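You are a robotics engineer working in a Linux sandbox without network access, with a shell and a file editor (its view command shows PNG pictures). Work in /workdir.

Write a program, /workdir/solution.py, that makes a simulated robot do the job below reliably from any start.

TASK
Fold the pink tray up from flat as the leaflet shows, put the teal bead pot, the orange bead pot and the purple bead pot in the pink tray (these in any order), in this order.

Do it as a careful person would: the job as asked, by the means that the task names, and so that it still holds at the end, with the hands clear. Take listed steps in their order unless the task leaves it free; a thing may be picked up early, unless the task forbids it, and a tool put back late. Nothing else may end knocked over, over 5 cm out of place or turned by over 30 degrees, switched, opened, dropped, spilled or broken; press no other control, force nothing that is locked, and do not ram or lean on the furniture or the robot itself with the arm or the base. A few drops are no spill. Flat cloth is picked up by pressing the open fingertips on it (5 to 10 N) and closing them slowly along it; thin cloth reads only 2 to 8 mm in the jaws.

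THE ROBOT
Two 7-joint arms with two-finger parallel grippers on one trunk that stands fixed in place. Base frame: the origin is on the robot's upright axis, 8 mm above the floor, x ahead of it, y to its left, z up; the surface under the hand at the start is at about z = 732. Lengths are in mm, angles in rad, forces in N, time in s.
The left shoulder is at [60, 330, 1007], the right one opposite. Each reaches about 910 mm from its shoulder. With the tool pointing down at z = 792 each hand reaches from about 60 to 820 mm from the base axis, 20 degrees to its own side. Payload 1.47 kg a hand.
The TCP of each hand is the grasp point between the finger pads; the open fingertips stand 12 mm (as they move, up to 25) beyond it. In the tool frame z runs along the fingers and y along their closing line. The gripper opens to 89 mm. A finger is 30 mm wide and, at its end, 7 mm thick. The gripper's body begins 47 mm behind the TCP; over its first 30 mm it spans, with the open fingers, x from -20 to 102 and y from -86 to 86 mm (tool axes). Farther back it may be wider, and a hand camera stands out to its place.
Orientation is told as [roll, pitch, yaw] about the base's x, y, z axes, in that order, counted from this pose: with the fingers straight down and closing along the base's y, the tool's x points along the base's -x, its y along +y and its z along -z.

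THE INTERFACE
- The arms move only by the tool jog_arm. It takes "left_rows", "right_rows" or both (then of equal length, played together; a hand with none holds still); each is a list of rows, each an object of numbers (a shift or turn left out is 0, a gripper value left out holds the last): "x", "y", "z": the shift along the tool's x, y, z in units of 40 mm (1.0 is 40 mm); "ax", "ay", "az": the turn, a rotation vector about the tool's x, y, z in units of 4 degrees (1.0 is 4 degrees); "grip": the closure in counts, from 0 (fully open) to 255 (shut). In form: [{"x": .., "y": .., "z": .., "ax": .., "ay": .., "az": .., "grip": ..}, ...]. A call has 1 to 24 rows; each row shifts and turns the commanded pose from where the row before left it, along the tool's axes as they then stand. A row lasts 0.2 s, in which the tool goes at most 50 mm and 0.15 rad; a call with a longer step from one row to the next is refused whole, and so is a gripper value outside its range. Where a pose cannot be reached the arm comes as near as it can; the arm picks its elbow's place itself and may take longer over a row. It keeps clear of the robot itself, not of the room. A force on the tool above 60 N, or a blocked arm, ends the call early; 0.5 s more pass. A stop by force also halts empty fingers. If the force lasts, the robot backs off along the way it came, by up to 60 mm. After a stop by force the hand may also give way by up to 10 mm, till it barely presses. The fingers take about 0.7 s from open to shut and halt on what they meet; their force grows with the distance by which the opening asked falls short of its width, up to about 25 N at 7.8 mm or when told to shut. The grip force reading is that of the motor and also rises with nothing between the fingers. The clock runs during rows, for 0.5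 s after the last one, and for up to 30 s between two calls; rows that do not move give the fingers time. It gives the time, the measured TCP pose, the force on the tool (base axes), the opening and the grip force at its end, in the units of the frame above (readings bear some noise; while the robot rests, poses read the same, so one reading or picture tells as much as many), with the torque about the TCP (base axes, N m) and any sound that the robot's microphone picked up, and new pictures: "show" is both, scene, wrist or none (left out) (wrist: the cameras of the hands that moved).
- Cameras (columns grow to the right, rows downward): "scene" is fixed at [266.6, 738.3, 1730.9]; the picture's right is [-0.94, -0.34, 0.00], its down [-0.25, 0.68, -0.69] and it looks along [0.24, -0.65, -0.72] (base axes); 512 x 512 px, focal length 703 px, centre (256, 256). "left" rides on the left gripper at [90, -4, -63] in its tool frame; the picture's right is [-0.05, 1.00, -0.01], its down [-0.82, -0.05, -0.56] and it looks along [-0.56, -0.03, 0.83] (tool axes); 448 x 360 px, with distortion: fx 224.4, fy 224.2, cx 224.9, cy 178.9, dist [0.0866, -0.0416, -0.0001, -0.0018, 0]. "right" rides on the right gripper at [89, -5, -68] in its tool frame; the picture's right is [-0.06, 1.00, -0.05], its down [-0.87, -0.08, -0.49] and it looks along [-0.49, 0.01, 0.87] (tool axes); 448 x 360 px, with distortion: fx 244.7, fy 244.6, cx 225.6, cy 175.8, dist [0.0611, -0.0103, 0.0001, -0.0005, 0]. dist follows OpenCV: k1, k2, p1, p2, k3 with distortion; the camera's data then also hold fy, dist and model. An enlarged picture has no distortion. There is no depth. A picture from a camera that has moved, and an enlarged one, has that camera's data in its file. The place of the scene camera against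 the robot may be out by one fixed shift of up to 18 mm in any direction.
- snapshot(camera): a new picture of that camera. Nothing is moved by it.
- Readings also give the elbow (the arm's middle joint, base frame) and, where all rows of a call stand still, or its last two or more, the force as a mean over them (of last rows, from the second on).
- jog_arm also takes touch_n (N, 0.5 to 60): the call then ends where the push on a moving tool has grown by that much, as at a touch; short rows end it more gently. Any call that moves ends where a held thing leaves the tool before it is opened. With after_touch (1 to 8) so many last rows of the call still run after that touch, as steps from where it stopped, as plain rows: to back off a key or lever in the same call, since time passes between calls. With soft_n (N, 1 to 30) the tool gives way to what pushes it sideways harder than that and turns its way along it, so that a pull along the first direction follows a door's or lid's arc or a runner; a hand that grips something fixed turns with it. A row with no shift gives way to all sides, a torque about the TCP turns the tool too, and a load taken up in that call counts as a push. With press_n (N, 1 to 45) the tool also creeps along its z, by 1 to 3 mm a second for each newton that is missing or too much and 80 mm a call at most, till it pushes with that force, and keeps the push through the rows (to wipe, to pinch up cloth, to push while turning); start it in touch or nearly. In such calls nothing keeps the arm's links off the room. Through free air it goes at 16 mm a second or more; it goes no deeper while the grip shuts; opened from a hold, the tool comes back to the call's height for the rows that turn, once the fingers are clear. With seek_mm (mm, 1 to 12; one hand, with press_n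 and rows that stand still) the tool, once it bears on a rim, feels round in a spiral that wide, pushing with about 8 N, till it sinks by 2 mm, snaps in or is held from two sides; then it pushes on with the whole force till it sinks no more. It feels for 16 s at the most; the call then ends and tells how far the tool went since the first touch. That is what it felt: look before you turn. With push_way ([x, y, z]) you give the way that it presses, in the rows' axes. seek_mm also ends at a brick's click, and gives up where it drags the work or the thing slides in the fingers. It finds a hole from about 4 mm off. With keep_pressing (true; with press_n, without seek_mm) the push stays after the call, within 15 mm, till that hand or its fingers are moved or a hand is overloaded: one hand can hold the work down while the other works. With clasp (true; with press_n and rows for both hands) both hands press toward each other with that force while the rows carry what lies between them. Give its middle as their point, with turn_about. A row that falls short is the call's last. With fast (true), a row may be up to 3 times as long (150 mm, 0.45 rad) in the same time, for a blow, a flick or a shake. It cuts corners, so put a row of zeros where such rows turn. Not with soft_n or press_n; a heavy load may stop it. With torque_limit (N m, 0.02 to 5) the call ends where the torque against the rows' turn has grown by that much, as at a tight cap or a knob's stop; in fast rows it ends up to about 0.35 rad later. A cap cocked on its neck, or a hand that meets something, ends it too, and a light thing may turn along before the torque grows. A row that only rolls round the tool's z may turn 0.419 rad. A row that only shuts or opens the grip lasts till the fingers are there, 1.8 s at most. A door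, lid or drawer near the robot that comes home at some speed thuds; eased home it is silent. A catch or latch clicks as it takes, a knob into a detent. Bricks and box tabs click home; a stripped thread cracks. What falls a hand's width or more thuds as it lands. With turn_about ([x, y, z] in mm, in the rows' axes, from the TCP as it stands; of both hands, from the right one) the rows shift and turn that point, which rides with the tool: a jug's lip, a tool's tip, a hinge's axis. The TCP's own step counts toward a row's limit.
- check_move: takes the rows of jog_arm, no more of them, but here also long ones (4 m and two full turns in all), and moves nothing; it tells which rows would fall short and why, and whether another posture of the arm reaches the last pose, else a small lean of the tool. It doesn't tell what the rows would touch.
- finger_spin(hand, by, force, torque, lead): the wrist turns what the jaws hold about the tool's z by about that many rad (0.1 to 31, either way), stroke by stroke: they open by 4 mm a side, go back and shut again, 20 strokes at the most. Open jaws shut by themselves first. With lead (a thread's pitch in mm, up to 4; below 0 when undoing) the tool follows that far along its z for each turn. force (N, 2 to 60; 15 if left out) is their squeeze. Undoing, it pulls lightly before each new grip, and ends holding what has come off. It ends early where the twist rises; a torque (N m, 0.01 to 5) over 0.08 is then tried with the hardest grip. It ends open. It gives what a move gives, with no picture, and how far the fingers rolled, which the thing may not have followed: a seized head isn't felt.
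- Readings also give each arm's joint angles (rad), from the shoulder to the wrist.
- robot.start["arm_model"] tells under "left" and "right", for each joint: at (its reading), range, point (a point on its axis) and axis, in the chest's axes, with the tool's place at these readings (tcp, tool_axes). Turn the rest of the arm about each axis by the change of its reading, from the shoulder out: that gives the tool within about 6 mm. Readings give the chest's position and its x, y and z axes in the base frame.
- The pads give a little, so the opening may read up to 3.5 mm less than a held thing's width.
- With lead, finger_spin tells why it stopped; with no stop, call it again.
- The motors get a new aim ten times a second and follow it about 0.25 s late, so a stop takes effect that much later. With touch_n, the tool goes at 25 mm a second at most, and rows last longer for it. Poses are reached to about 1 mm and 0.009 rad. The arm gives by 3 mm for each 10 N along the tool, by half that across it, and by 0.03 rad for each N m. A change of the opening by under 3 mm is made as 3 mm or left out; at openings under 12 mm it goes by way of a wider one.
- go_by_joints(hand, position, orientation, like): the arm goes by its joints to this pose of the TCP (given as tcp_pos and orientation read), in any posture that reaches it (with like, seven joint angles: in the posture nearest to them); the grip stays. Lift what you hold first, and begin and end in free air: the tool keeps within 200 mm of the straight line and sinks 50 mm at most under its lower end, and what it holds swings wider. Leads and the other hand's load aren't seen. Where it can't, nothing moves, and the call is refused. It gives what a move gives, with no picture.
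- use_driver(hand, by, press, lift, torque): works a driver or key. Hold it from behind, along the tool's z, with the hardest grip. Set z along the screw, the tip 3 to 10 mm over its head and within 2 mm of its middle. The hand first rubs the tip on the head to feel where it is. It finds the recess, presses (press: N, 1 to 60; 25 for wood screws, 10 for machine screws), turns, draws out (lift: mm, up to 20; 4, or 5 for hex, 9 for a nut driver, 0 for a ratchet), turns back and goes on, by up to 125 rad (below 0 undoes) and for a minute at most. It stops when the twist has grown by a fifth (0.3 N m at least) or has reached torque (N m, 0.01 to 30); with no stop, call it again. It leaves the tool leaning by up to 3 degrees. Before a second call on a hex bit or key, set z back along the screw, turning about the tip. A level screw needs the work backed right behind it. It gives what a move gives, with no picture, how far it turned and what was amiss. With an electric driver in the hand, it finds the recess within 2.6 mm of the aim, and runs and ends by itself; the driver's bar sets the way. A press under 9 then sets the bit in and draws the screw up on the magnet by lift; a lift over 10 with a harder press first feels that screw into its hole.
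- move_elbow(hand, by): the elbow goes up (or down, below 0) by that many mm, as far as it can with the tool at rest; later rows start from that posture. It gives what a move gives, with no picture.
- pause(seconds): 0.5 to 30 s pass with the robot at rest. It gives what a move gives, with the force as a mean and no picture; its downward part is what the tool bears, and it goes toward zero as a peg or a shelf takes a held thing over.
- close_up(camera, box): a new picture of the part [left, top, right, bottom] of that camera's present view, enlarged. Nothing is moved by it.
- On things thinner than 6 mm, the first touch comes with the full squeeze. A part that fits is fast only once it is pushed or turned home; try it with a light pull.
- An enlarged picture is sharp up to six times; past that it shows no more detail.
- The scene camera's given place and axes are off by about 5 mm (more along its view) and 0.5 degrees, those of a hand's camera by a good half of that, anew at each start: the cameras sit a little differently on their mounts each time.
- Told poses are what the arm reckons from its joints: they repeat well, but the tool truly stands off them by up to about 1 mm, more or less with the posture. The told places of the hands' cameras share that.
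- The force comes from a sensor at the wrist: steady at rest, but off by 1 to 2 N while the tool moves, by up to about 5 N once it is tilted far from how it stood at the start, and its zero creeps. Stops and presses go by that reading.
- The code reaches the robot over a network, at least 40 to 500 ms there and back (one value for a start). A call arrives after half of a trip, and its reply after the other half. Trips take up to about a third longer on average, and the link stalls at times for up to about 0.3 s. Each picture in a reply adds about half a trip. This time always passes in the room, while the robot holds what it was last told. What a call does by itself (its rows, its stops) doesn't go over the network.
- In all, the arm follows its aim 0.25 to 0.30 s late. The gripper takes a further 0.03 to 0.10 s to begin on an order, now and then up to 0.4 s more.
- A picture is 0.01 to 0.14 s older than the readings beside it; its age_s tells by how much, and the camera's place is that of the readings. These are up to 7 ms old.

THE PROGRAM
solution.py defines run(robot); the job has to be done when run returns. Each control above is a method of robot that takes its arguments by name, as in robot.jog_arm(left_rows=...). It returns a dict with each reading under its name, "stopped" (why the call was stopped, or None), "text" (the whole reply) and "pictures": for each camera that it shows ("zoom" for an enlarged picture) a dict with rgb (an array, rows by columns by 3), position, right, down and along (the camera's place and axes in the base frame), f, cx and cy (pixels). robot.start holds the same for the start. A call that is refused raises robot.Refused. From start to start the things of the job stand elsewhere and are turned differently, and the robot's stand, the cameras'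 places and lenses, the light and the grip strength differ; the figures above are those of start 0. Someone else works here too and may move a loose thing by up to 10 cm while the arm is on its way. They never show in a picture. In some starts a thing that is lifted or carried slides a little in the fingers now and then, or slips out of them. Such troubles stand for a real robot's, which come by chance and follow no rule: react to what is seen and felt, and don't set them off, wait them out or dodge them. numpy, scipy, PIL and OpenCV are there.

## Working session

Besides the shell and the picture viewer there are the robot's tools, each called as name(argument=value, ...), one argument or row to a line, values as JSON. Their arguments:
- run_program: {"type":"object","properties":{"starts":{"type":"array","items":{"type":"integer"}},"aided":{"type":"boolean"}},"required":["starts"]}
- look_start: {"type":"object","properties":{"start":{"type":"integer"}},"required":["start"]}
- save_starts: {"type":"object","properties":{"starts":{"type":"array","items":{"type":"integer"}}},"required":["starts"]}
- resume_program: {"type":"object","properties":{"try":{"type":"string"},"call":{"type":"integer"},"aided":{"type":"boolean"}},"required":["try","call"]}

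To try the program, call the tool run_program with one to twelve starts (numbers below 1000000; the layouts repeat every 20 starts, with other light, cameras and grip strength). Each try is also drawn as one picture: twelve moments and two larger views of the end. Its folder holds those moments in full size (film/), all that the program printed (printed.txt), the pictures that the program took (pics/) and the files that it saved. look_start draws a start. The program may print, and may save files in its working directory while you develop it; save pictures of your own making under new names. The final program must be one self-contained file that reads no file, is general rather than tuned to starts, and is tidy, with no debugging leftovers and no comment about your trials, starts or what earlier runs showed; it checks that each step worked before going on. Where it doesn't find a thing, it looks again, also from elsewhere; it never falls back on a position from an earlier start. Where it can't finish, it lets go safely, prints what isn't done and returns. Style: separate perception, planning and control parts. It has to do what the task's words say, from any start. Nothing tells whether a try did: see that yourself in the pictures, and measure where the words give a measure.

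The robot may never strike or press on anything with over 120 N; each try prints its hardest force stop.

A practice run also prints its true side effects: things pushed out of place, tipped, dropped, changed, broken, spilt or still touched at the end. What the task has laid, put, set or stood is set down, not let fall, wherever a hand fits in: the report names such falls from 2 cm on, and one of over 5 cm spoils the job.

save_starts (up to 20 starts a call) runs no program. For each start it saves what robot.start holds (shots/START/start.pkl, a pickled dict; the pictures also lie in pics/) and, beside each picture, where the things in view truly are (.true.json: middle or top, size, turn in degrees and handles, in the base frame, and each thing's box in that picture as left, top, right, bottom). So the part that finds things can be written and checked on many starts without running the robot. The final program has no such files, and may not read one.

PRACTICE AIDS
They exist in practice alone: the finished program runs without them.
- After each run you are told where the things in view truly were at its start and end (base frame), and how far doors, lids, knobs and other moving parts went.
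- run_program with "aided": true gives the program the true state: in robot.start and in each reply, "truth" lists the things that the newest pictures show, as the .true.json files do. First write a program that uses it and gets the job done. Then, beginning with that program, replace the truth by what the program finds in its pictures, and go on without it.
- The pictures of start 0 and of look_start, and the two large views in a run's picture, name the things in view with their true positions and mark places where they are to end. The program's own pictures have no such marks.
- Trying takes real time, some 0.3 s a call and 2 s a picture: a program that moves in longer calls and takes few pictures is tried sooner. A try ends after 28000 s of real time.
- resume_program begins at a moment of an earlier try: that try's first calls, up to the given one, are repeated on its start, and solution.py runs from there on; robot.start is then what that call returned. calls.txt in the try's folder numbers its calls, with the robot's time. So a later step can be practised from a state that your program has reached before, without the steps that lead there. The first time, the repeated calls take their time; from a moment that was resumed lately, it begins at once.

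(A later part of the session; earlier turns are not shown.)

```bash
cd /workdir && wc -l src/*.py && cat src/a_base.py src/b_see.py
```

```text
  103 src/a_base.py
  250 src/b_see.py
  111 src/c_see.py
  243 src/d_plan.py
  121 src/e_plan.py
  124 src/f_arms.py
  468 src/g_job.py
 1420 total
"""Folds the pink roll-end tray from its flat blank and packs the three bead pots into it.

The file has four parts: shared geometry, perception, planning and control.
Lengths are in mm, angles in degrees and forces in N. The tray's frame has its origin on the
table under the middle of the base, x across the tray (away from the robot) and y along it.
"""
import re
from collections import namedtuple
from contextlib import suppress
from itertools import product

import cv2
import numpy as np
from scipy import ndimage
from scipy.optimize import minimize
from scipy.spatial.transform import Rotation
from scipy.stats import theilslopes

# ======================================================================================
# Geometry
# ======================================================================================

LEFT, RIGHT = 1, -1                  # a hand, and the end of the tray on that hand's side
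FAR, NEAR = 1, -1                    # the tray's long walls
HANDS = (RIGHT, LEFT)
WALLS = (NEAR, FAR)
LONG_CREASES = [('wall', wall) for wall in WALLS]
NAME = {LEFT: 'left', RIGHT: 'right'}

CARD = 1.5                           # thickness of the card
WALL_X, END_Y, EAR_Y = 58.5, 96.0, 93.5      # where the creases round the base lie
WALL, RIM, INNER = 46.0, 5.0, 44.0   # long and outer walls, top of an end, inner wall
FLAP = WALL + RIM + INNER            # an end flap when it is straight
EAR = [(0, 1.5), (48, 1.5), (54, 6), (54, 29), (30, 42.5), (0, 44.5)]     # an ear's outline

BOARD = 12.0                         # thickness of the board under the pots
POT_HEIGHT, POT_RADIUS = 35.0, 22.0
COLOURS = ('teal', 'orange', 'purple')

SHOULDER = np.array([60.0, 330.0, 1007.0])   # the left one; the right is its mirror image
OPEN = 88.9                          # widest opening of a gripper
FINGER_HALF = 15.0                   # half the width of a finger

Pose = namedtuple('Pose', 'p R width', defaults=[None])


def vec(*values):
    return np.array(values, float)


def sin(angle):
    return np.sin(np.radians(angle))


def cos(angle):
    return np.cos(np.radians(angle))


def rot_x(angle):
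    return np.array([[1, 0, 0], [0, cos(angle), -sin(angle)], [0, sin(angle), cos(angle)]])


def rot_y(angle):
    return np.array([[cos(angle), 0, sin(angle)], [0, 1, 0], [-sin(angle), 0, cos(angle)]])


def rot_z(angle):
    return np.array([[cos(angle), -sin(angle), 0], [sin(angle), cos(angle), 0], [0, 0, 1]])


def wrap(angle, period=360.0):
    return (angle + period / 2) % period - period / 2


class Frame(namedtuple('Frame', 'x y z yaw')):
    """An upright frame in the robot's base frame."""

    @property
    def origin(self):
        return vec(self.x, self.y, self.z)

    def to_base(self, points):
        return np.asarray(points, float) @ rot_z(self.yaw).T + self.origin

    def from_base(self, points):
        return (np.asarray(points, float) - self.origin) @ rot_z(self.yaw)

    def shifted(self, x, y):
        return Frame(*self.to_base((x, y, 0)), self.yaw)

    def turned(self, angle):
        return self._replace(yaw=self.yaw + angle)

    def gap(self, other):
        """How far the ends of the tray would lie apart in the two frames."""
        turn = np.radians(wrap(self.yaw - other.yaw, 180))
        return np.hypot(self.x - other.x, self.y - other.y) + END_Y * abs(turn)


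class Failure(Exception):
    """A step did not work."""


# ======================================================================================
# Perception
# ======================================================================================

class View:
    """A picture from a hand camera, with its camera model and its colour classes."""

    def __init__(self, picture, mount):
        self.picture = picture
        self.mount = mount           # shift and turn of the camera on its bracket; shared per hand
        self.rgb = cv2.GaussianBlur(np.asarray(picture['rgb'], np.float32), (0, 0), 0.7) + 4
        self.height, self.width = self.rgb.shape[:2]
        self._classify()

    def _classify(self):
        red, green, blue = np.moveaxis(self.rgb, 2, 0)
        redness, blueness = np.log(red / green), np.log(blue / green)
        burnt = red > 253            # overexposed, so redder than it reads
        grey = (green > 70) & ~burnt & (np.abs(redness) < 0.14) & (np.abs(blueness) < 0.2)
        if grey.any():               # colours count from the table's, which takes out the cast
            redness -= np.median(redness[grey])
            blueness -= np.median(blueness[grey])
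        self.table_level = np.median(green[grey]) if grey.any() else 150.0
        self.redness, self.blueness = redness, blueness
        self.dark = self.rgb.max(axis=2) < 0.45 * self.table_level
        self.pink = (~self.dark & (redness > np.where(burnt, 0.07, 0.11))
                     & (blueness > -0.35 * redness) & (blueness < 0.6 * redness))
        self.neutral = ~self.dark & ~self.pink & (np.hypot(redness, blueness) < 0.11)
        self.wood = ~self.dark & (redness > 0.05) & (blueness < -0.2)
        self.vote = np.where(self.pink, 1, np.where(self.dark | burnt & self.neutral, 0, -1)).astype(np.float32)

    def placement(self):
        """The camera's position, and its axes as rows."""
        axes = np.array([self.picture[key] for key in ('right', 'down', 'along')], float)
        position = np.array(self.picture['position'], float) + self.mount[:3] @ axes
        return position, cv2.Rodrigues(np.radians(self.mount[3:]))[0] @ axes

    def project(self, points):
        """Pixels of base-frame points; those far outside the view stay outside the picture."""
        position, axes = self.placement()
        local = (np.asarray(points, float) - position) @ axes.T
        depth = np.maximum(local[..., 2], 1e-3)
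        x, y = np.clip(local[..., 0] / depth, -8, 8), np.clip(local[..., 1] / depth, -8, 8)
        k1, k2, p1, p2, k3 = self.picture.get('dist', (0, 0, 0, 0, 0))
        r2 = np.minimum(x * x + y * y, 2.0)
        radial = 1 + r2 * (k1 + r2 * (k2 + r2 * k3))
        u = x * radial + 2 * p1 * x * y + p2 * (r2 + 2 * x * x)
        v = y * radial + p1 * (r2 + 2 * y * y) + 2 * p2 * x * y
        f = self.picture['f']
        return np.stack([self.picture['cx'] + f * u, self.picture['cy'] + self.picture.get('fy', f) * v], -1) - 0.5

    def contains(self, pixels, margin=0):
        return np.all((pixels >= margin) & (pixels <= vec(self.width, self.height) - 1 - margin), axis=-1)

    def sample(self, image, pixels, outside=0.0):
        coordinates = [pixels[..., 1], pixels[..., 0]]
        return ndimage.map_coordinates(np.asarray(image, np.float32), coordinates, order=1, cval=outside)


class Tray:
    """The tray's frame and the angles of its creases (0 is flat, 90 is folded).

    Creases are named ('wall', wall), ('ear', wall, end), ('outer', end) and ('roll', end), which
    stands for each of the two along the top of an end. 'page' is how far the base is turned up
    while the far wall lies on the table.
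    """

    def __init__(self, frame, angles=None):
        self.frame = frame
        self.angles = dict(angles or {})

    def __getitem__(self, crease):
        return self.angles.get(crease, 0.0)

    def changed(self, angles=None, frame=None):
        return Tray(frame or self.frame, {**self.angles, **(angles or {})})

    def panels(self):
        """The corners of each panel's middle plane, in the base frame."""
        def panel(origin, u, v, corners):
            return origin + np.array(corners, float) @ np.array([u, v])

        def strip(root, tip, length):
            return [(-root, 0), (root, 0), (tip, length), (-tip, length)]

        across, along = vec(1, 0, 0), vec(0, 1, 0)
        found = {'base': panel(vec(0, -END_Y, 0), across, along, strip(WALL_X, WALL_X, 2 * END_Y))}
        for wall in WALLS:
            angle = self['wall', wall] + (self['page'] if wall == FAR else 0)
            up, inward = vec(wall * cos(angle), 0, sin(angle)), vec(-wall * sin(angle), 0, cos(angle))
            found['wall', wall] = panel(vec(wall * WALL_X, 0, 0), along, up, strip(EAR_Y, EAR_Y, WALL))
            for end in HANDS:
                angle = self['ear', wall, end]
                found['ear', wall, end] = panel(
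                    vec(wall * WALL_X, end * EAR_Y, 0), end * cos(angle) * along + sin(angle) * inward, up, EAR)
        for end in HANDS:
            origin, angle = vec(0, end * END_Y, 0), self['outer', end]
            for name, shape in (('outer', (59, 59, WALL)), ('rim', (56, 56, RIM)), ('inner', (56, 53.5, INNER))):
                way = vec(0, end * cos(angle), sin(angle))
                found[name, end] = panel(origin, across, way, strip(*shape))
                origin, angle = origin + shape[2] * way, angle + self['roll', end]
        spine = vec(WALL_X, 0, 0)
        return {name: self.frame.to_base((corners - spine) @ rot_y(self['page']).T + spine + vec(0, 0, CARD / 2))
                for name, corners in found.items()}

    def edges(self, eye):
        """Both ends of every edge of the faces that are turned to the eye."""
        starts, ends = [], []
        for corners in self.panels().values():
            normal = np.cross(corners[1] - corners[0], corners[2] - corners[1])
            normal *= np.sign(normal @ (eye - corners[0])) / np.linalg.norm(normal)
            face = corners + normal * CARD / 2
            starts.append(face)
            ends.append(np.roll(face, -1, axis=0))
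        return np.vstack(starts), np.vstack(ends)

    def silhouette(self, view):
        mask = np.zeros((view.height, view.width), np.uint8)
        steps = np.linspace(0, 1, 4, endpoint=False)[None, :, None]
        for corners in self.panels().values():
            outline = corners[:, None] + steps * (np.roll(corners, -1, axis=0) - corners)[:, None]
            cv2.fillPoly(mask, [np.round(view.project(outline.reshape(-1, 3)) * 8).astype(np.int32)], 1, shift=3)
        return mask

    def agreement(self, views):
        """The share of the visible silhouette that is pink."""
        votes = np.concatenate([view.vote[self.silhouette(view) > 0] for view in views])
        return (votes > 0).sum() / max((votes != 0).sum(), 500)


def search_tray(tray, views, reach, turn):
    """The place, on a coarse grid round the tray's, where most of its panels cover pink."""
    points = []
    for corners in tray.panels().values():
        middle, sides = corners.mean(axis=0), (corners + np.roll(corners, 1, axis=0)) / 2
        points += [middle[None], middle + 0.85 * (corners - middle), middle + 0.85 * (sides - middle)]
    points = tray.frame.from_base(np.vstack(points))
    steps = np.arange(-reach, reach + 1, 6.0)
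    shifts = np.array([(x, y, 0) for x in steps for y in steps])
    best = (-np.inf, None)
    for yaw in tray.frame.yaw + np.arange(-turn, turn + 1, 3.0):
        placed = tray.frame._replace(yaw=yaw).to_base(points) + shifts[:, None]
        score = sum(view.sample(view.vote, view.project(placed)).sum(axis=1) for view in views)
        if score.max() > best[0]:
            best = (score.max(), Frame(*(tray.frame.origin + shifts[score.argmax()]), wrap(yaw, 180)))
    return tray.changed(frame=best[1])


def match_outline(tray, view, reach):
    """Pairs points on the model's outline with the nearest pink-to-ground step in the picture.

    Gives each point's edge and share along it, and the pixel found with the outline's normal.
    """
    starts, ends = tray.edges(view.placement()[0])
    counts = (np.linalg.norm(ends - starts, axis=1) / 6).astype(int)
    edge = np.repeat(np.arange(len(counts)), counts)
    share = np.concatenate([(np.arange(n) + 1) / (n + 1) for n in counts])[:, None]
    way = (ends - starts)[edge]
    pixel = view.project(starts[edge] + share * way)
    tangent = view.project(starts[edge] + (share + 0.01) * way) - pixel
    normal = tangent[:, ::-1] * vec(1, -1) / (np.linalg.norm(tangent, axis=1, keepdims=True) + 1e-9)
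    mask = tray.silhouette(view)
    ahead, behind = (view.sample(mask, pixel + side * 4 * normal) > 0.5 for side in (1, -1))
    normal[ahead] *= -1
    offsets = np.arange(-reach - 1, reach + 1.1, 0.25)
    profile = view.sample(view.redness, pixel[:, None] + offsets[:, None] * normal[:, None])
    drop = -ndimage.gaussian_filter1d(profile, 3, axis=1, order=1, mode='nearest')
    peak = np.argmax(drop * (1 - 0.3 * np.abs(offsets) / reach), axis=1)
    found = pixel + (offsets[peak, None] - 0.25) * normal          # the brighter pink bleeds outward
    keep = ((ahead != behind) & view.contains(pixel, reach + 2) & (np.abs(offsets[peak]) < reach)
            & (view.sample(view.pink, found - 3 * normal) > 0.5)
            & (view.sample(view.neutral, found + 4 * normal) > 0.5))
    return edge[keep], share[keep], found[keep], normal[keep]


def fit_tray(tray, views, creases=(), height=False, mounts=()):
    """Fits the tray's place and the named creases to its outline in the views.

    The table's height and the cameras' mounts (changed in place) can be fitted along with them.
    """
    spread = np.r_[30, 30, 15 if height else 1e-3, 10, [25] * len(creases), ([2, 2, 6] + [0.3] * 3) * len(mounts)]
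    prior = np.r_[tray.frame, [tray[crease] for crease in creases], np.zeros(6 * len(mounts))]
    values = np.concatenate([prior[:4 + len(creases)], *mounts])

    def build(values):
        for mount, fitted in zip(mounts, values[4 + len(creases):].reshape(-1, 6)):
            mount[:] = fitted
        return tray.changed(dict(zip(creases, values[4:])), Frame(*values[:4]))

    def misfit(values):
        model, parts = build(values), []
        for view, (edge, share, found, normal) in zip(views, matches):
            starts, ends = model.edges(view.placement()[0])
            pixel = view.project(starts[edge] + share * (ends - starts)[edge])
            parts.append(np.sum((pixel - found) * normal, axis=1))
        return np.concatenate(parts)

    for reach in (14, 10, 7, 5, 3, 3):
        matches = [match_outline(build(values), view, reach) for view in views]
        error = misfit(values)
        slope = np.array([(misfit(values + step) - error) * 1e3 for step in np.diag(spread * 1e-3)]).T
        step = np.zeros(len(values))
        for scale in (reach, reach / 2, reach / 4):      # reweighted, so that stray matches drop out
            weight = 0.3 / (1 + ((error + slope @ step) / scale) ** 2)
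            step = -np.linalg.solve(slope.T * weight @ slope + np.eye(len(values)),
                                    slope.T * weight @ error + (values - prior) / spread)
        values = values + step * spread
    return build(values)


def table_grid(x_range, y_range, z, cell):
    x, y = np.meshgrid(np.arange(*x_range, cell), np.arange(*y_range, cell), indexing='ij')
    return np.stack([x, y, np.full(x.shape, z)], -1)


def find_blank(views, table_z):
    """The flat blank, searched for all over the table; None if it isn't in the views."""
    grid = table_grid((150, 900), (-450, 650), table_z, 5.0)
    votes = sum(view.sample(view.vote, view.project(grid)) for view in views)
    density = ndimage.gaussian_filter(votes, 10)
    x, y, _ = grid[np.unravel_index(density.argmax(), density.shape)]
    tray = search_tray(Tray(Frame(x, y, table_z, 0.0)), views, 84, 90)
    tray = fit_tray(fit_tray(tray, views, height=True), views, height=True)
    return tray if tray.agreement(views) > 0.75 else None



def search_angle(tray, views, crease):
    """The angle of a crease at which the tray covers the most pink; in doubt, the one it has."""
    def score(angle):
        option = tray.changed({crease: angle})
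        return sum(view.vote[option.silhouette(view) > 0].sum() for view in views) - 1.5 * abs(angle - tray[crease])
    return tray.changed({crease: max([tray[crease], *range(0, 91, 6)], key=score)})


def track_tray(tray, views, creases=()):
    """The tray as the views show it, starting from how it stood last; None if it isn't there."""
    def fit(guess):
        guess = fit_tray(guess, views)
        for crease in creases:
            guess = search_angle(guess, views, crease)
        return fit_tray(guess, views, creases)

    found = fit(tray)
    if found.agreement(views) < 0.96 or found.frame.gap(tray.frame) > 10:
        searched = fit(search_tray(tray, views, 120, 45))
        if searched.agreement(views) > found.agreement(views) + 0.01:
            found = searched
    return found if found.agreement(views) > 0.7 else None
```

```bash
cd /workdir && cat src/d_plan.py src/e_plan.py
```

```text
# ======================================================================================
# Planning: poses and paths of the hands
# ======================================================================================

def upright(heading):
    """The tool's axes with the fingers straight down and the camera standing out toward heading."""
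    return rot_z(heading) @ rot_x(180)


def heading_of(pose):
    return np.degrees(np.arctan2(pose.R[1, 0], pose.R[0, 0]))


def fingertips(width=0.0):
    """The point between the fingertips, in the tool's axes."""
    return vec(0, 0, np.interp(width, [0, 18.6, 44, 68, OPEN], [24.7, 25.3, 23.9, 19.7, 12.5]))


def place(frame, point, axes, width=None, tool_point=None):
    """The pose that puts a point of the tool, by default the fingertips, on a point of the frame."""
    axes = rot_z(frame.yaw) @ axes
    tool_point = fingertips(width or 0) if tool_point is None else tool_point
    return Pose(frame.to_base(point) - axes @ tool_point, axes, width)


def raised(pose, by):
    return pose._replace(p=pose.p + vec(0, 0, by))


def backed(pose, by):
    return pose._replace(p=pose.p - by * pose.R[:, 2])


class Segment:
    """A straight move of a hand, in which its camera never swings past its own shoulder."""

    def __init__(self, hand, start, end):
        self.start, self.end = start, end
        self.headings = [wrap(heading_of(pose) + 35 * hand) - 35 * hand for pose in (start, end)]
        self.lean, last_lean = (pose.R @ upright(heading).T for pose, heading in zip((start, end), self.headings))
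        self.turn = Rotation.from_matrix(last_lean @ self.lean.T).as_rotvec()

    def rows_needed(self, step):
        turn = abs(self.headings[1] - self.headings[0]) + np.degrees(np.linalg.norm(self.turn))
        return int(np.ceil(max(np.linalg.norm(self.end.p - self.start.p) / step, turn / min(step / 2, 7.5), 1)))

    def at(self, share):
        heading = self.headings[0] + share * (self.headings[1] - self.headings[0])
        axes = Rotation.from_rotvec(share * self.turn).as_matrix() @ self.lean @ upright(heading)
        return Pose(self.start.p + share * (self.end.p - self.start.p), axes, self.end.width)


HOME = {RIGHT: Pose(vec(450, -230, 1120), upright(-90), OPEN), LEFT: Pose(vec(470, 300, 1120), upright(90), OPEN)}


def posture(hand, pose):
    """Rough joint angles for a pose, with the elbow up and a little outward, and the wrist unwound."""
    wrist = pose.p - 250 * pose.R[:, 2] - SHOULDER * (1, hand, 1)
    bearing = np.degrees(np.arctan2(wrist[1], wrist[0]))
    return np.radians([-hand * bearing - 10, 15, 10, 115, 0, 55, hand * wrap(heading_of(pose) - bearing)]).tolist()


def survey_poses(frame, swing):
    """Both cameras over the blank; swing turns them from outward (90) through forward (0)."""
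    x = min(frame.x - 30 + 110 * cos(swing), 590)
    return {hand: Pose(vec(x, frame.y + (150 + 20 * sin(swing)) * hand, frame.z + 250), upright(swing * hand), OPEN)
            for hand in HANDS}


def lookout(frame, hand, height=170):
    """Where a hand waits over its end of the tray, with the whole tray in view."""
    return place(frame, (0, 140 * hand, height), upright(90 * hand), OPEN)


def base_pose(frame, height):
    """The left hand's shut fingers over the blank's base."""
    return place(frame._replace(yaw=0), (0, 40, height), upright(90), 0)


def notch_pose(frame, hand, diagonal, height, slack=0.0):
    """Shut fingers in the notch between an ear and the end flap, on the blank's diagonal (1 or -1)."""
    point = (hand * diagonal * (63 + slack), hand * (149 + slack), height)
    return place(frame, point, rot_x(6 * hand) @ upright(-90 * hand), 0, fingertips() + vec(FINGER_HALF, 0, 0))


class Peel:
    """The right hand walks its fingers under the near edge and turns the blank up like a page.

    The left hand meanwhile pins the far wall, whose crease is the page's spine.
    """
    Y, WIDTH, SPAN, SHOVE = -50.0, 50.0, 2 * WALL_X + WALL, 15.0
    FIRST, SECOND = vec(FINGER_HALF, -27, 23), vec(FINGER_HALF, 27, 23)      # leading corners of the fingers

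    def __init__(self, frame):
        self.frame = frame

    def pin(self, height):
        return place(self.frame, (93, self.Y, height), rot_y(15) @ upright(90), 0)

    def first(self, lift, advance, roll=0.0, skew=0.0):
        point = (WALL_X - self.SPAN + advance, self.Y + 27, lift)
        return place(self.frame, point, rot_z(skew) @ rot_x(roll) @ upright(0), self.WIDTH, self.FIRST)

    def second(self, lift, advance, roll, skew, lean, depth=7.5):
        point = (WALL_X - np.sqrt(self.SPAN ** 2 - lift ** 2) + advance, self.Y - 27, lift)
        axes = rot_y(-lean) @ rot_z(skew) @ rot_x(roll) @ upright(0)
        return place(self.frame, point, axes, self.WIDTH, self.SECOND - vec(0, 0, depth))

    def butt(self):
        """The first finger comes against the card's edge."""
        return [self.first(-0.7, advance, -0.5, -2.5) for advance in (-4, 3)]

    def walk(self):
        """The first finger drags the edge up; the second takes it over and leans under it.

        Friction carries the edge, so the hand keeps shoving the blank on under the pin.
        """
        drag = np.linspace((-0.7, 3, -0.5, -2.5), (9, 6.6, 8, -2.5), 7)[1:]
        hand_over = [(9, 7.3, 8, -1.2), (9, 8, 8, 0), (9, 8, 8, 1.2), (9, 8, 8, 2.5)]
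        scoop = np.linspace((9, 10.4, 8, 2.5, 0), (38, self.SHOVE, 0, 2.5, 35), 9)[1:]
        return [self.first(*step) for step in (*drag, *hand_over)] + [self.second(*step) for step in scoop]

    def turn(self):
        """Up, back down, and out from under the edge."""
        steps = [(15, 0, 35, 7.5), (25, -2, 42, 9), (35, -2, 45, 14), (48, -2, 42, 18), (58, -2, 42, 18),
                 (72, -2, 42, 18), (55, -2, 42, 18), (35, -2, 42, 14), (28, -33, 35, 14)]
        return [self.second(self.SPAN * sin(angle), self.SHOVE + advance, 0, 0, lean, depth)
                for angle, advance, lean, depth in steps]


class WallGrip:
    """A hand's grip on its long wall: the left hand has the far wall, the right hand the near one."""
    Y, DEPTH = 55.0, 24.0

    def __init__(self, frame, hand, tilt, heading):
        """The hand tilts toward its own end of the tray, in the plane of the wall."""
        self.frame, self.hand = frame, hand
        self.axes = rot_x(-tilt * hand) @ upright(heading)

    def at(self, angle, depth=DEPTH, width=None, page=0.0):
        """The fingertips that far from the crease, on a wall at that angle to the table."""
        swing = 2 * WALL_X * vec(1 - cos(page), 0, sin(page))
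        crease = vec(self.hand * WALL_X, self.hand * self.Y, CARD / 2) + swing
        axes = rot_y(self.hand * (90 - angle)) @ self.axes
        return place(self.frame, crease, axes, width, fingertips() + vec(0, 0, depth))

    def approach(self, angle, steepness, width, page=0.0):
        """Onto the wall's top edge and on to the grip, with the hand no flatter than steepness."""
        grip = self.at(max(angle, steepness), width=width, page=page)
        on_edge = self.at(angle, WALL, page=page)
        on_edge = grip._replace(p=on_edge.p + (on_edge.R - grip.R) @ fingertips())
        return [backed(on_edge, 45), on_edge, grip]

    def swing(self, start, end):
        return [self.at(angle) for angle in np.linspace(start, end, int(abs(end - start) / 7) + 2)]

    def tipped(self, angle, pitch):
        """The grip with the tray tipped up about the crease at this hand's end."""
        pose, pivot = self.at(angle), self.frame.to_base((0, self.hand * END_Y, 0))
        turn = rot_z(self.frame.yaw) @ rot_x(-self.hand * pitch) @ rot_z(-self.frame.yaw)
        return Pose(pivot + turn @ (pose.p - pivot), turn @ pose.R)


def ear_path(tray, wall, end, sweep):
    """Shut fingers come down outside an ear and push it round by sweep."""
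    crease = vec(wall * (WALL_X + 38 * cos(tray['wall', wall])), end * EAR_Y, 27)
    first = max(tray['ear', wall, end], 0)
    path = []
    for angle in [first - 20, *np.linspace(first, sweep, 16)]:
        along, outward = vec(-wall * sin(angle), end * cos(angle), 0), vec(wall * cos(angle), end * sin(angle), 0)
        standoff = np.abs(outward) @ vec(11, FINGER_HALF, 0) + CARD / 2
        path.append(place(tray.frame, crease + 28 * along + standoff * outward, rot_x(-10 * end) @ upright(90 * end), 0))
    return path


class EndFold:
    """The moves that fold an end. They are laid out in a section whose x points into the tray."""

    def __init__(self, frame, end):
        self.section, self.end = frame.turned(-90 * end), end

    def _scoop(self, x, z, lean, depth=0.0):
        return place(self.section, (x, 0, z), rot_y(-lean) @ upright(0), 50, vec(FINGER_HALF, 0, 23 - depth))

    def reach_under(self):
        """Under the flap's tip while the tray is tipped up."""
        return [self._scoop(x, z, 33) for x, z in ((-208, 100), (-205, 42), (-190, 36), (-176, 36), (-166, 42))]

    def stand_up(self, top):
        """Carries the flap's tip up to the angle top, and comes away again."""
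        steps = [(40, 7, 30, 12), (55, 7, 30, 18), (65, 7, 25, 22), (78, 7, 12, 25), (top, 7, 0, 25),
                 (65, 7, 25, 22), (45, 7, 30, 14), (45, -25, 30, 14)]
        return [self._scoop(advance - END_Y - FLAP * cos(angle), FLAP * sin(angle), lean, depth)
                for angle, advance, lean, depth in steps]

    def _inner_finger(self, x, z, width, lean=0.0, depth=0.0):
        """The pad of the finger nearer the tray's middle at a point of the section."""
        pad = fingertips(width) + vec(0, self.end * width / 2, -depth)
        return place(self.section, (x, 0, z), rot_y(-lean) @ upright(90 * self.end), width, pad)

    def push_upright(self, rest):
        """Shut fingers come down outside the flap and carry its tip up from the angle of rest."""
        def under_tip(angle, standoff=0.0):
            depth = min(8 + 0.3 * angle, FLAP * sin(angle) - 3)
            x = -END_Y - (FLAP + 4) * cos(angle) - 3 - 0.15 * depth - standoff
            return self._inner_finger(x, FLAP * sin(angle), 0, np.interp(angle, (30, 80), (20, 0)), depth)

        outside = under_tip(rest, 20)
        return [raised(outside, 55), outside] + [under_tip(angle) for angle in np.linspace(rest, 90, 8)]

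    def bend_rim(self):
        """Pushes right beside the two top creases; from farther out, only the softer one would bend."""
        steps = [(-3, 13, 0), (1, 11.5, 0), (4, 9, 0), (5.5, 6, 0), (6, 6, 20), (6, 6, 20), (8, 3, 20), (9.5, 0, 20),
                 (10, 4, 20)]
        return [self._inner_finger(x - END_Y, z + WALL + CARD / 2, width) for x, z, width in steps]

    def gather(self):
        """The outer finger stands up an end that was rolled before and has sprung open."""
        steps = ((-46, 95), (-46, 22), (-16, 25), (-2, 30), (-2, 42))
        return [self._inner_finger(x - END_Y + 84, z, 84) for x, z in steps]

    def roll(self):
        """One finger rolls the inner wall down over the ears while the other backs the outer wall."""
        path = []
        for angle in (165, 180, 195, 210, 220, 230, 240, 250, 260):
            distance = np.interp(angle, (180, 250), (31, 35))
            x = RIM - distance * cos(angle) - CARD / 2 * sin(angle)
            z = WALL + distance * sin(angle) + CARD / 2 * (1 - cos(angle))
            path.append(self._inner_finger(x - END_Y, z, x + (8 if angle < 200 else 2)))
        return path

    def astride(self, inset, height, width):
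        """The fingers on both sides of the end, their middle inset from its crease."""
        return place(self.section, (inset - END_Y, 0, height), upright(90 * self.end), width, fingertips())


def ear_clamp(frame, angle, lift):
    """The left fingertips over the top edges of the left ears, with the far wall at that angle."""
    inset, height = 18.0, 43.3
    x, z = WALL_X + height * cos(angle) - inset * sin(angle), CARD / 2 + height * sin(angle) + inset * cos(angle)
    return place(frame, (x - (WALL_X - inset), END_Y, z + lift), upright(90), 2 * (WALL_X - inset))


def blank_outline():
    """Points round the flat blank."""
    quarter = [(104.5, 0), (104.5, 60), (102, 123), (88, 148), (54, 191), (0, 191)]
    half = quarter + [(-x, y) for x, y in quarter[::-1]]
    return np.array([(x, y, 0) for x, y in half] + [(-x, -y, 0) for x, y in half])


def shortfall(needed, room):
    return np.maximum(needed - room, 0)


def choose_workplace(table, frame):
    """A place for folding that both hands reach well, with room round it for the leaning hands."""
    room = ([(190, y, 0) for y in range(-100, 161, 40)]
            + [(x, y, 0) for x in range(-120, 121, 20) for y in (-220, -180, -140, 180, 220)])
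    footing = [(-122, -100, 0), (-112, 150, 0)]
    x, y = np.meshgrid(np.arange(360, 621, 4.0), np.arange(0, 281, 4.0))
    shifts = np.stack([x.ravel(), y.ravel(), np.zeros(x.size)], -1)
    options = []
    for yaw in range(-12, 13, 2):
        turned = Frame(0, 0, frame.z, yaw)
        cost = (shortfall(0, table.to_things(turned.to_base(room) + shifts[:, None])).max(axis=1) * 10
                + shortfall(0, table.to_edge(turned.to_base(footing) + shifts[:, None])).max(axis=1) * 20
                + np.linalg.norm(shifts[:, :2] - (470, 60), axis=1) + 2 * abs(yaw))
        options.append((cost.min(), Frame(*shifts[cost.argmin(), :2], frame.z, yaw)))
    return min(options)[1]


def plan_slide(table, start, goal):
    """The diagonal to hold the blank by, and the frames to slide it through, clear of other things."""
    def cost(diagonal, frames):
        total = 0.0
        for first, last in zip([start] + frames, frames):
            for values in np.linspace(first, last, 8):
                frame = Frame(*values)
                fingers = frame.to_base([(hand * diagonal * 70, hand * y, 0) for hand in HANDS for y in (152, 182)])
                risk = (shortfall(12, table.to_things(frame.to_base(blank_outline()))).max()
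                        + shortfall(25, table.to_things(fingers)).max() + 2 * shortfall(10, table.to_edge(fingers)).max())
                total += (1 + risk ** 2 / 4) * (first.gap(last) + 10)
        return total

    change = np.subtract(goal, start)
    options = [(diagonal, [Frame(*(start + change * (x, y, 0, turn) + vec(0, detour, 0, 0))), goal])
               for diagonal, x, y, turn, detour in product((1, -1), (0, 0.5, 1), (0.5, 1), (0, 0.5, 1), (0, 40))]
    return min(options, key=lambda option: cost(*option))


def board_end(board, frame):
    """A frame on the end of the board that is nearer the tray, with its x along the board."""
    way = board.axis * np.sign((board.middle - frame.origin) @ board.axis)
    return Frame(*(board.middle - board.half_length * way), np.degrees(np.arctan2(way[1], way[0])))


def pull_from_under(board, frame):
    """Where the blank is clear of the board when it is drawn out along it; None if it is clear now."""
    if not board:
        return None
    end = board_end(board, frame)
    flaps = [(x, y, 0) for x in range(-56, 57, 8) for y in (-193, -170, -147, 147, 170, 193)]
    depth, across, _ = end.from_base(frame.to_base(np.vstack([flaps, blank_outline()]))).T
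    under = (depth > 0) & (np.abs(across) < board.half_width - 3)
    if not under.any():
        return None
    return frame._replace(yaw=end.yaw).shifted(-depth[under].max() - 15, 0)._replace(yaw=frame.yaw)


def board_pusher(end, standoff, height):
    """Both fingers side by side before the board's end."""
    return place(end, (-standoff, 0, height), upright(0), 36, fingertips(36) + vec(FINGER_HALF, 0, 0))


def draw_back(table, frame):
    """A place in easier reach, which the tray can have once no finger needs the table in front of it."""
    for distance in np.arange(min(frame.x - 470, 60), 0, -10):
        nearer = frame.shifted(-distance, 0)
        if table.to_things(nearer.to_base(blank_outline())).min() > 8:
            return nearer
    return frame


def watch_pose(frame):
    """Where the left hand keeps the tray in view while the right hand fills it."""
    return place(frame._replace(yaw=0), (-20, 340, 260), upright(90), OPEN)


def pot_pose(lid, heading, height, width=None):
    """The fingertips that high over the middle of a pot's lid."""
    return place(Frame(*lid, 0), (0, 0, height), upright(heading), width, fingertips(2 * POT_RADIUS))


def pot_lookouts(spot, wide):
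    """Two poses from which the right hand's camera sees a spot well from different sides."""
    return [pot_pose(spot + vec(0, offset, 0), 90, height, 68)
            for offset, height in (((170, 200), (30, 230)) if wide else ((120, 110), (0, 90)))]


def pot_search_places(board, frame):
    """Spots to look for pots round, the likeliest first."""
    places = [frame.origin + vec(x, y, 0) for x, y in ((0, -200), (0, 0), (60, -380), (-100, -380))]
    return [board.middle] + places if board else places


def in_tray(frame, lid):
    return np.all(np.abs(frame.from_base(lid)[:2]) < (WALL_X - 12, END_Y - 12))


def pot_heading(lid, others, frame):
    """The hand's heading for a pot, at which the fingers come down well away from other pots and the tray."""
    def room(heading):
        fingers = lid + np.array([(x, y, 0) for x in (-15, 0, 15) for y in (-42, -28, 28, 42)]) @ upright(heading).T
        to_walls = (np.abs(frame.from_base(fingers)[:, :2]) - (WALL_X, END_Y)).max(axis=1)
        to_pots = [np.linalg.norm((fingers - other)[:, :2], axis=1).min() - POT_RADIUS for other in others]
        return min(18, *to_pots, *(-to_walls if in_tray(frame, lid) else to_walls))
    return max((90, 105, 75, 120, 60, 135, 45, 30, 15, 0), key=room)


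def free_place(frame, lids):
    """Where the next pot's lid is to come: in a row along the tray, or else wherever there is room."""
    places = frame.to_base([(x, y, CARD + POT_HEIGHT) for x in (0, -14, 14) for y in (54, 0, -54, 27, -27)])
    return max(places, key=lambda place: min([np.linalg.norm((place - lid)[:2]) for lid in lids] + [50]))
```

```bash
cd /workdir && cat src/f_arms.py
```

```text
# ======================================================================================
# Control
# ======================================================================================

class Arms:
    """Moves the hands along poses in the base frame and keeps the newest readings."""

    def __init__(self, robot):
        self.robot = robot
        self.reading = robot.start
        self.aim = {hand: self.pose(hand) for hand in HANDS}
        self.mounts = {hand: np.zeros(6) for hand in HANDS}

    def pose(self, hand):
        axes = Rotation.from_euler('xyz', self.reading[NAME[hand] + '_orientation']).as_matrix() @ upright(180)
        return Pose(vec(*self.reading[NAME[hand] + '_tcp_pos']), axes)

    def width(self, hand):
        return self.reading[NAME[hand] + '_grip_width']

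    def view(self, hand):
        return View(self.robot.snapshot(camera=NAME[hand])['pictures'][NAME[hand]], self.mounts[hand])

    def _rows(self, hand, poses):
        rows, last = [], self.aim[hand]
        for pose in poses:
            shift = last.R.T @ (pose.p - last.p) / 40
            turn = np.degrees(Rotation.from_matrix(last.R.T @ pose.R).as_rotvec()) / 4
            row = dict(zip(('x', 'y', 'z', 'ax', 'ay', 'az'), np.r_[shift, turn].tolist()))
            if pose.width is not None:
                row['grip'] = int(round(255 * (1 - pose.width / OPEN)))
            rows.append(row)
            last = pose
        return rows

    def _play(self, steps, **options):
        """Sends one row for each pose, and tells why the arms stopped, if they did."""
        interruptions = 0
        while any(steps.values()):
            rows = {NAME[hand] + '_rows': self._rows(hand, poses[:24]) for hand, poses in steps.items()}
            self.reading = self.robot.jog_arm(**rows, **options)
            stop = self.reading['stopped']
            for hand, poses in steps.items():
                self.aim[hand] = self.pose(hand) if stop else poses[:24][-1]
            if not stop:
                steps = {hand: poses[24:] for hand, poses in steps.items()}
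            elif 'left the tool' in stop and interruptions < 12:     # card that springs off a finger reads so
                interruptions += 1
                row = int(re.search(r'row (\d+)', stop).group(1)) if 'row ' in stop else 24
                row = min(row, *map(len, steps.values()))
                steps = self._steps({hand: poses[row - 1:] for hand, poses in steps.items()}, 40)
            else:
                return stop
        return None

    def _steps(self, paths, step):
        steps, last = {hand: [] for hand in paths}, dict(self.aim)
        for goals in zip(*paths.values()):
            segments = {hand: Segment(hand, last[hand], goal) for hand, goal in zip(paths, goals)}
            count = max(segment.rows_needed(step) for segment in segments.values())
            for hand, segment in segments.items():
                steps[hand] += [segment.at((index + 1) / count) for index in range(count)]
                last[hand] = segment.end
        return steps

    def move(self, paths, step=35.0, tolerance=9.0):
        """Goes through the poses of each hand's path together, at most step in a row."""
        stop = self._play(self._steps(paths, step))
        if stop:
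            raise Failure(f'a move {stop}')
        for hand in paths:
            pose = self.pose(hand)
            if np.linalg.norm(pose.p - self.aim[hand].p) > tolerance or not np.allclose(pose.R, self.aim[hand].R, atol=0.1):
                self.aim[hand] = pose
                raise Failure(f'the {NAME[hand]} hand fell short of its goal')

    def swing(self, hand, goal):
        """Through free air by the joints, which also sets the elbow upright again."""
        orientation = Rotation.from_matrix(goal.R @ upright(180).T).as_euler('xyz')
        try:
            self.reading = self.robot.go_by_joints(hand=NAME[hand], position=goal.p.tolist(),
                                                   orientation=orientation.tolist(), like=posture(hand, goal))
        except self.robot.Refused:
            self.move({hand: [goal]})
        self.aim[hand] = self.pose(hand)

    def travel(self, goals, floor):
        """From free air to the goals, crossing no lower than the height floor."""
        starts = {hand: self.pose(hand) for hand in goals}
        self.aim.update(starts)
        tops = {hand: max(starts[hand].p[2], goal.p[2], floor) for hand, goal in goals.items()
                if np.linalg.norm(goal.p - starts[hand].p) > 20 or not np.allclose(goal.R, starts[hand].R, atol=0.15)}
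        if tops:
            self.move({hand: [raised(starts[hand], max(floor - starts[hand].p[2], 0))] for hand in tops})
        for hand in sorted(tops, key=lambda hand: hand * (starts[hand].p[1] - goals[hand].p[1])):
            self.swing(hand, raised(goals[hand], max(floor - goals[hand].p[2], 0)))
        self.move({hand: [goal] for hand, goal in goals.items()})
        self.aim.update({hand: self.pose(hand) for hand in goals})

    def grip(self, hand, width):
        self._play({hand: [self.aim[hand]._replace(width=width)]})
        return self.width(hand)

    def lower(self, hand, depth, force=3.0):
        """Lowers the hand gently, and tells whether it met something on the way."""
        steps = self._steps({hand: [raised(self.aim[hand], -depth)._replace(width=None)]}, 2 * force / 3)
        return self._play(steps, touch_n=force) is not None

    def press(self, hand, force):
        """Leaves the hand pressing down."""
        pose = self.aim[hand]._replace(width=None)
        self._play({hand: [pose] * 6}, press_n=force, keep_pressing=True, push_way=(-pose.R[2]).tolist())

    def ease_off(self, hand):
        """Lifts a pressing hand off its work."""
        self.aim[hand] = self.pose(hand)
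        self._play(self._steps({hand: [raised(self.aim[hand], 24)]}, 4))
        self.aim[hand] = self.pose(hand)

    def go_home(self):
        """Lifts both hands over everything on the table and takes them home."""
        self.travel(HOME, HOME[LEFT].p[2])
```

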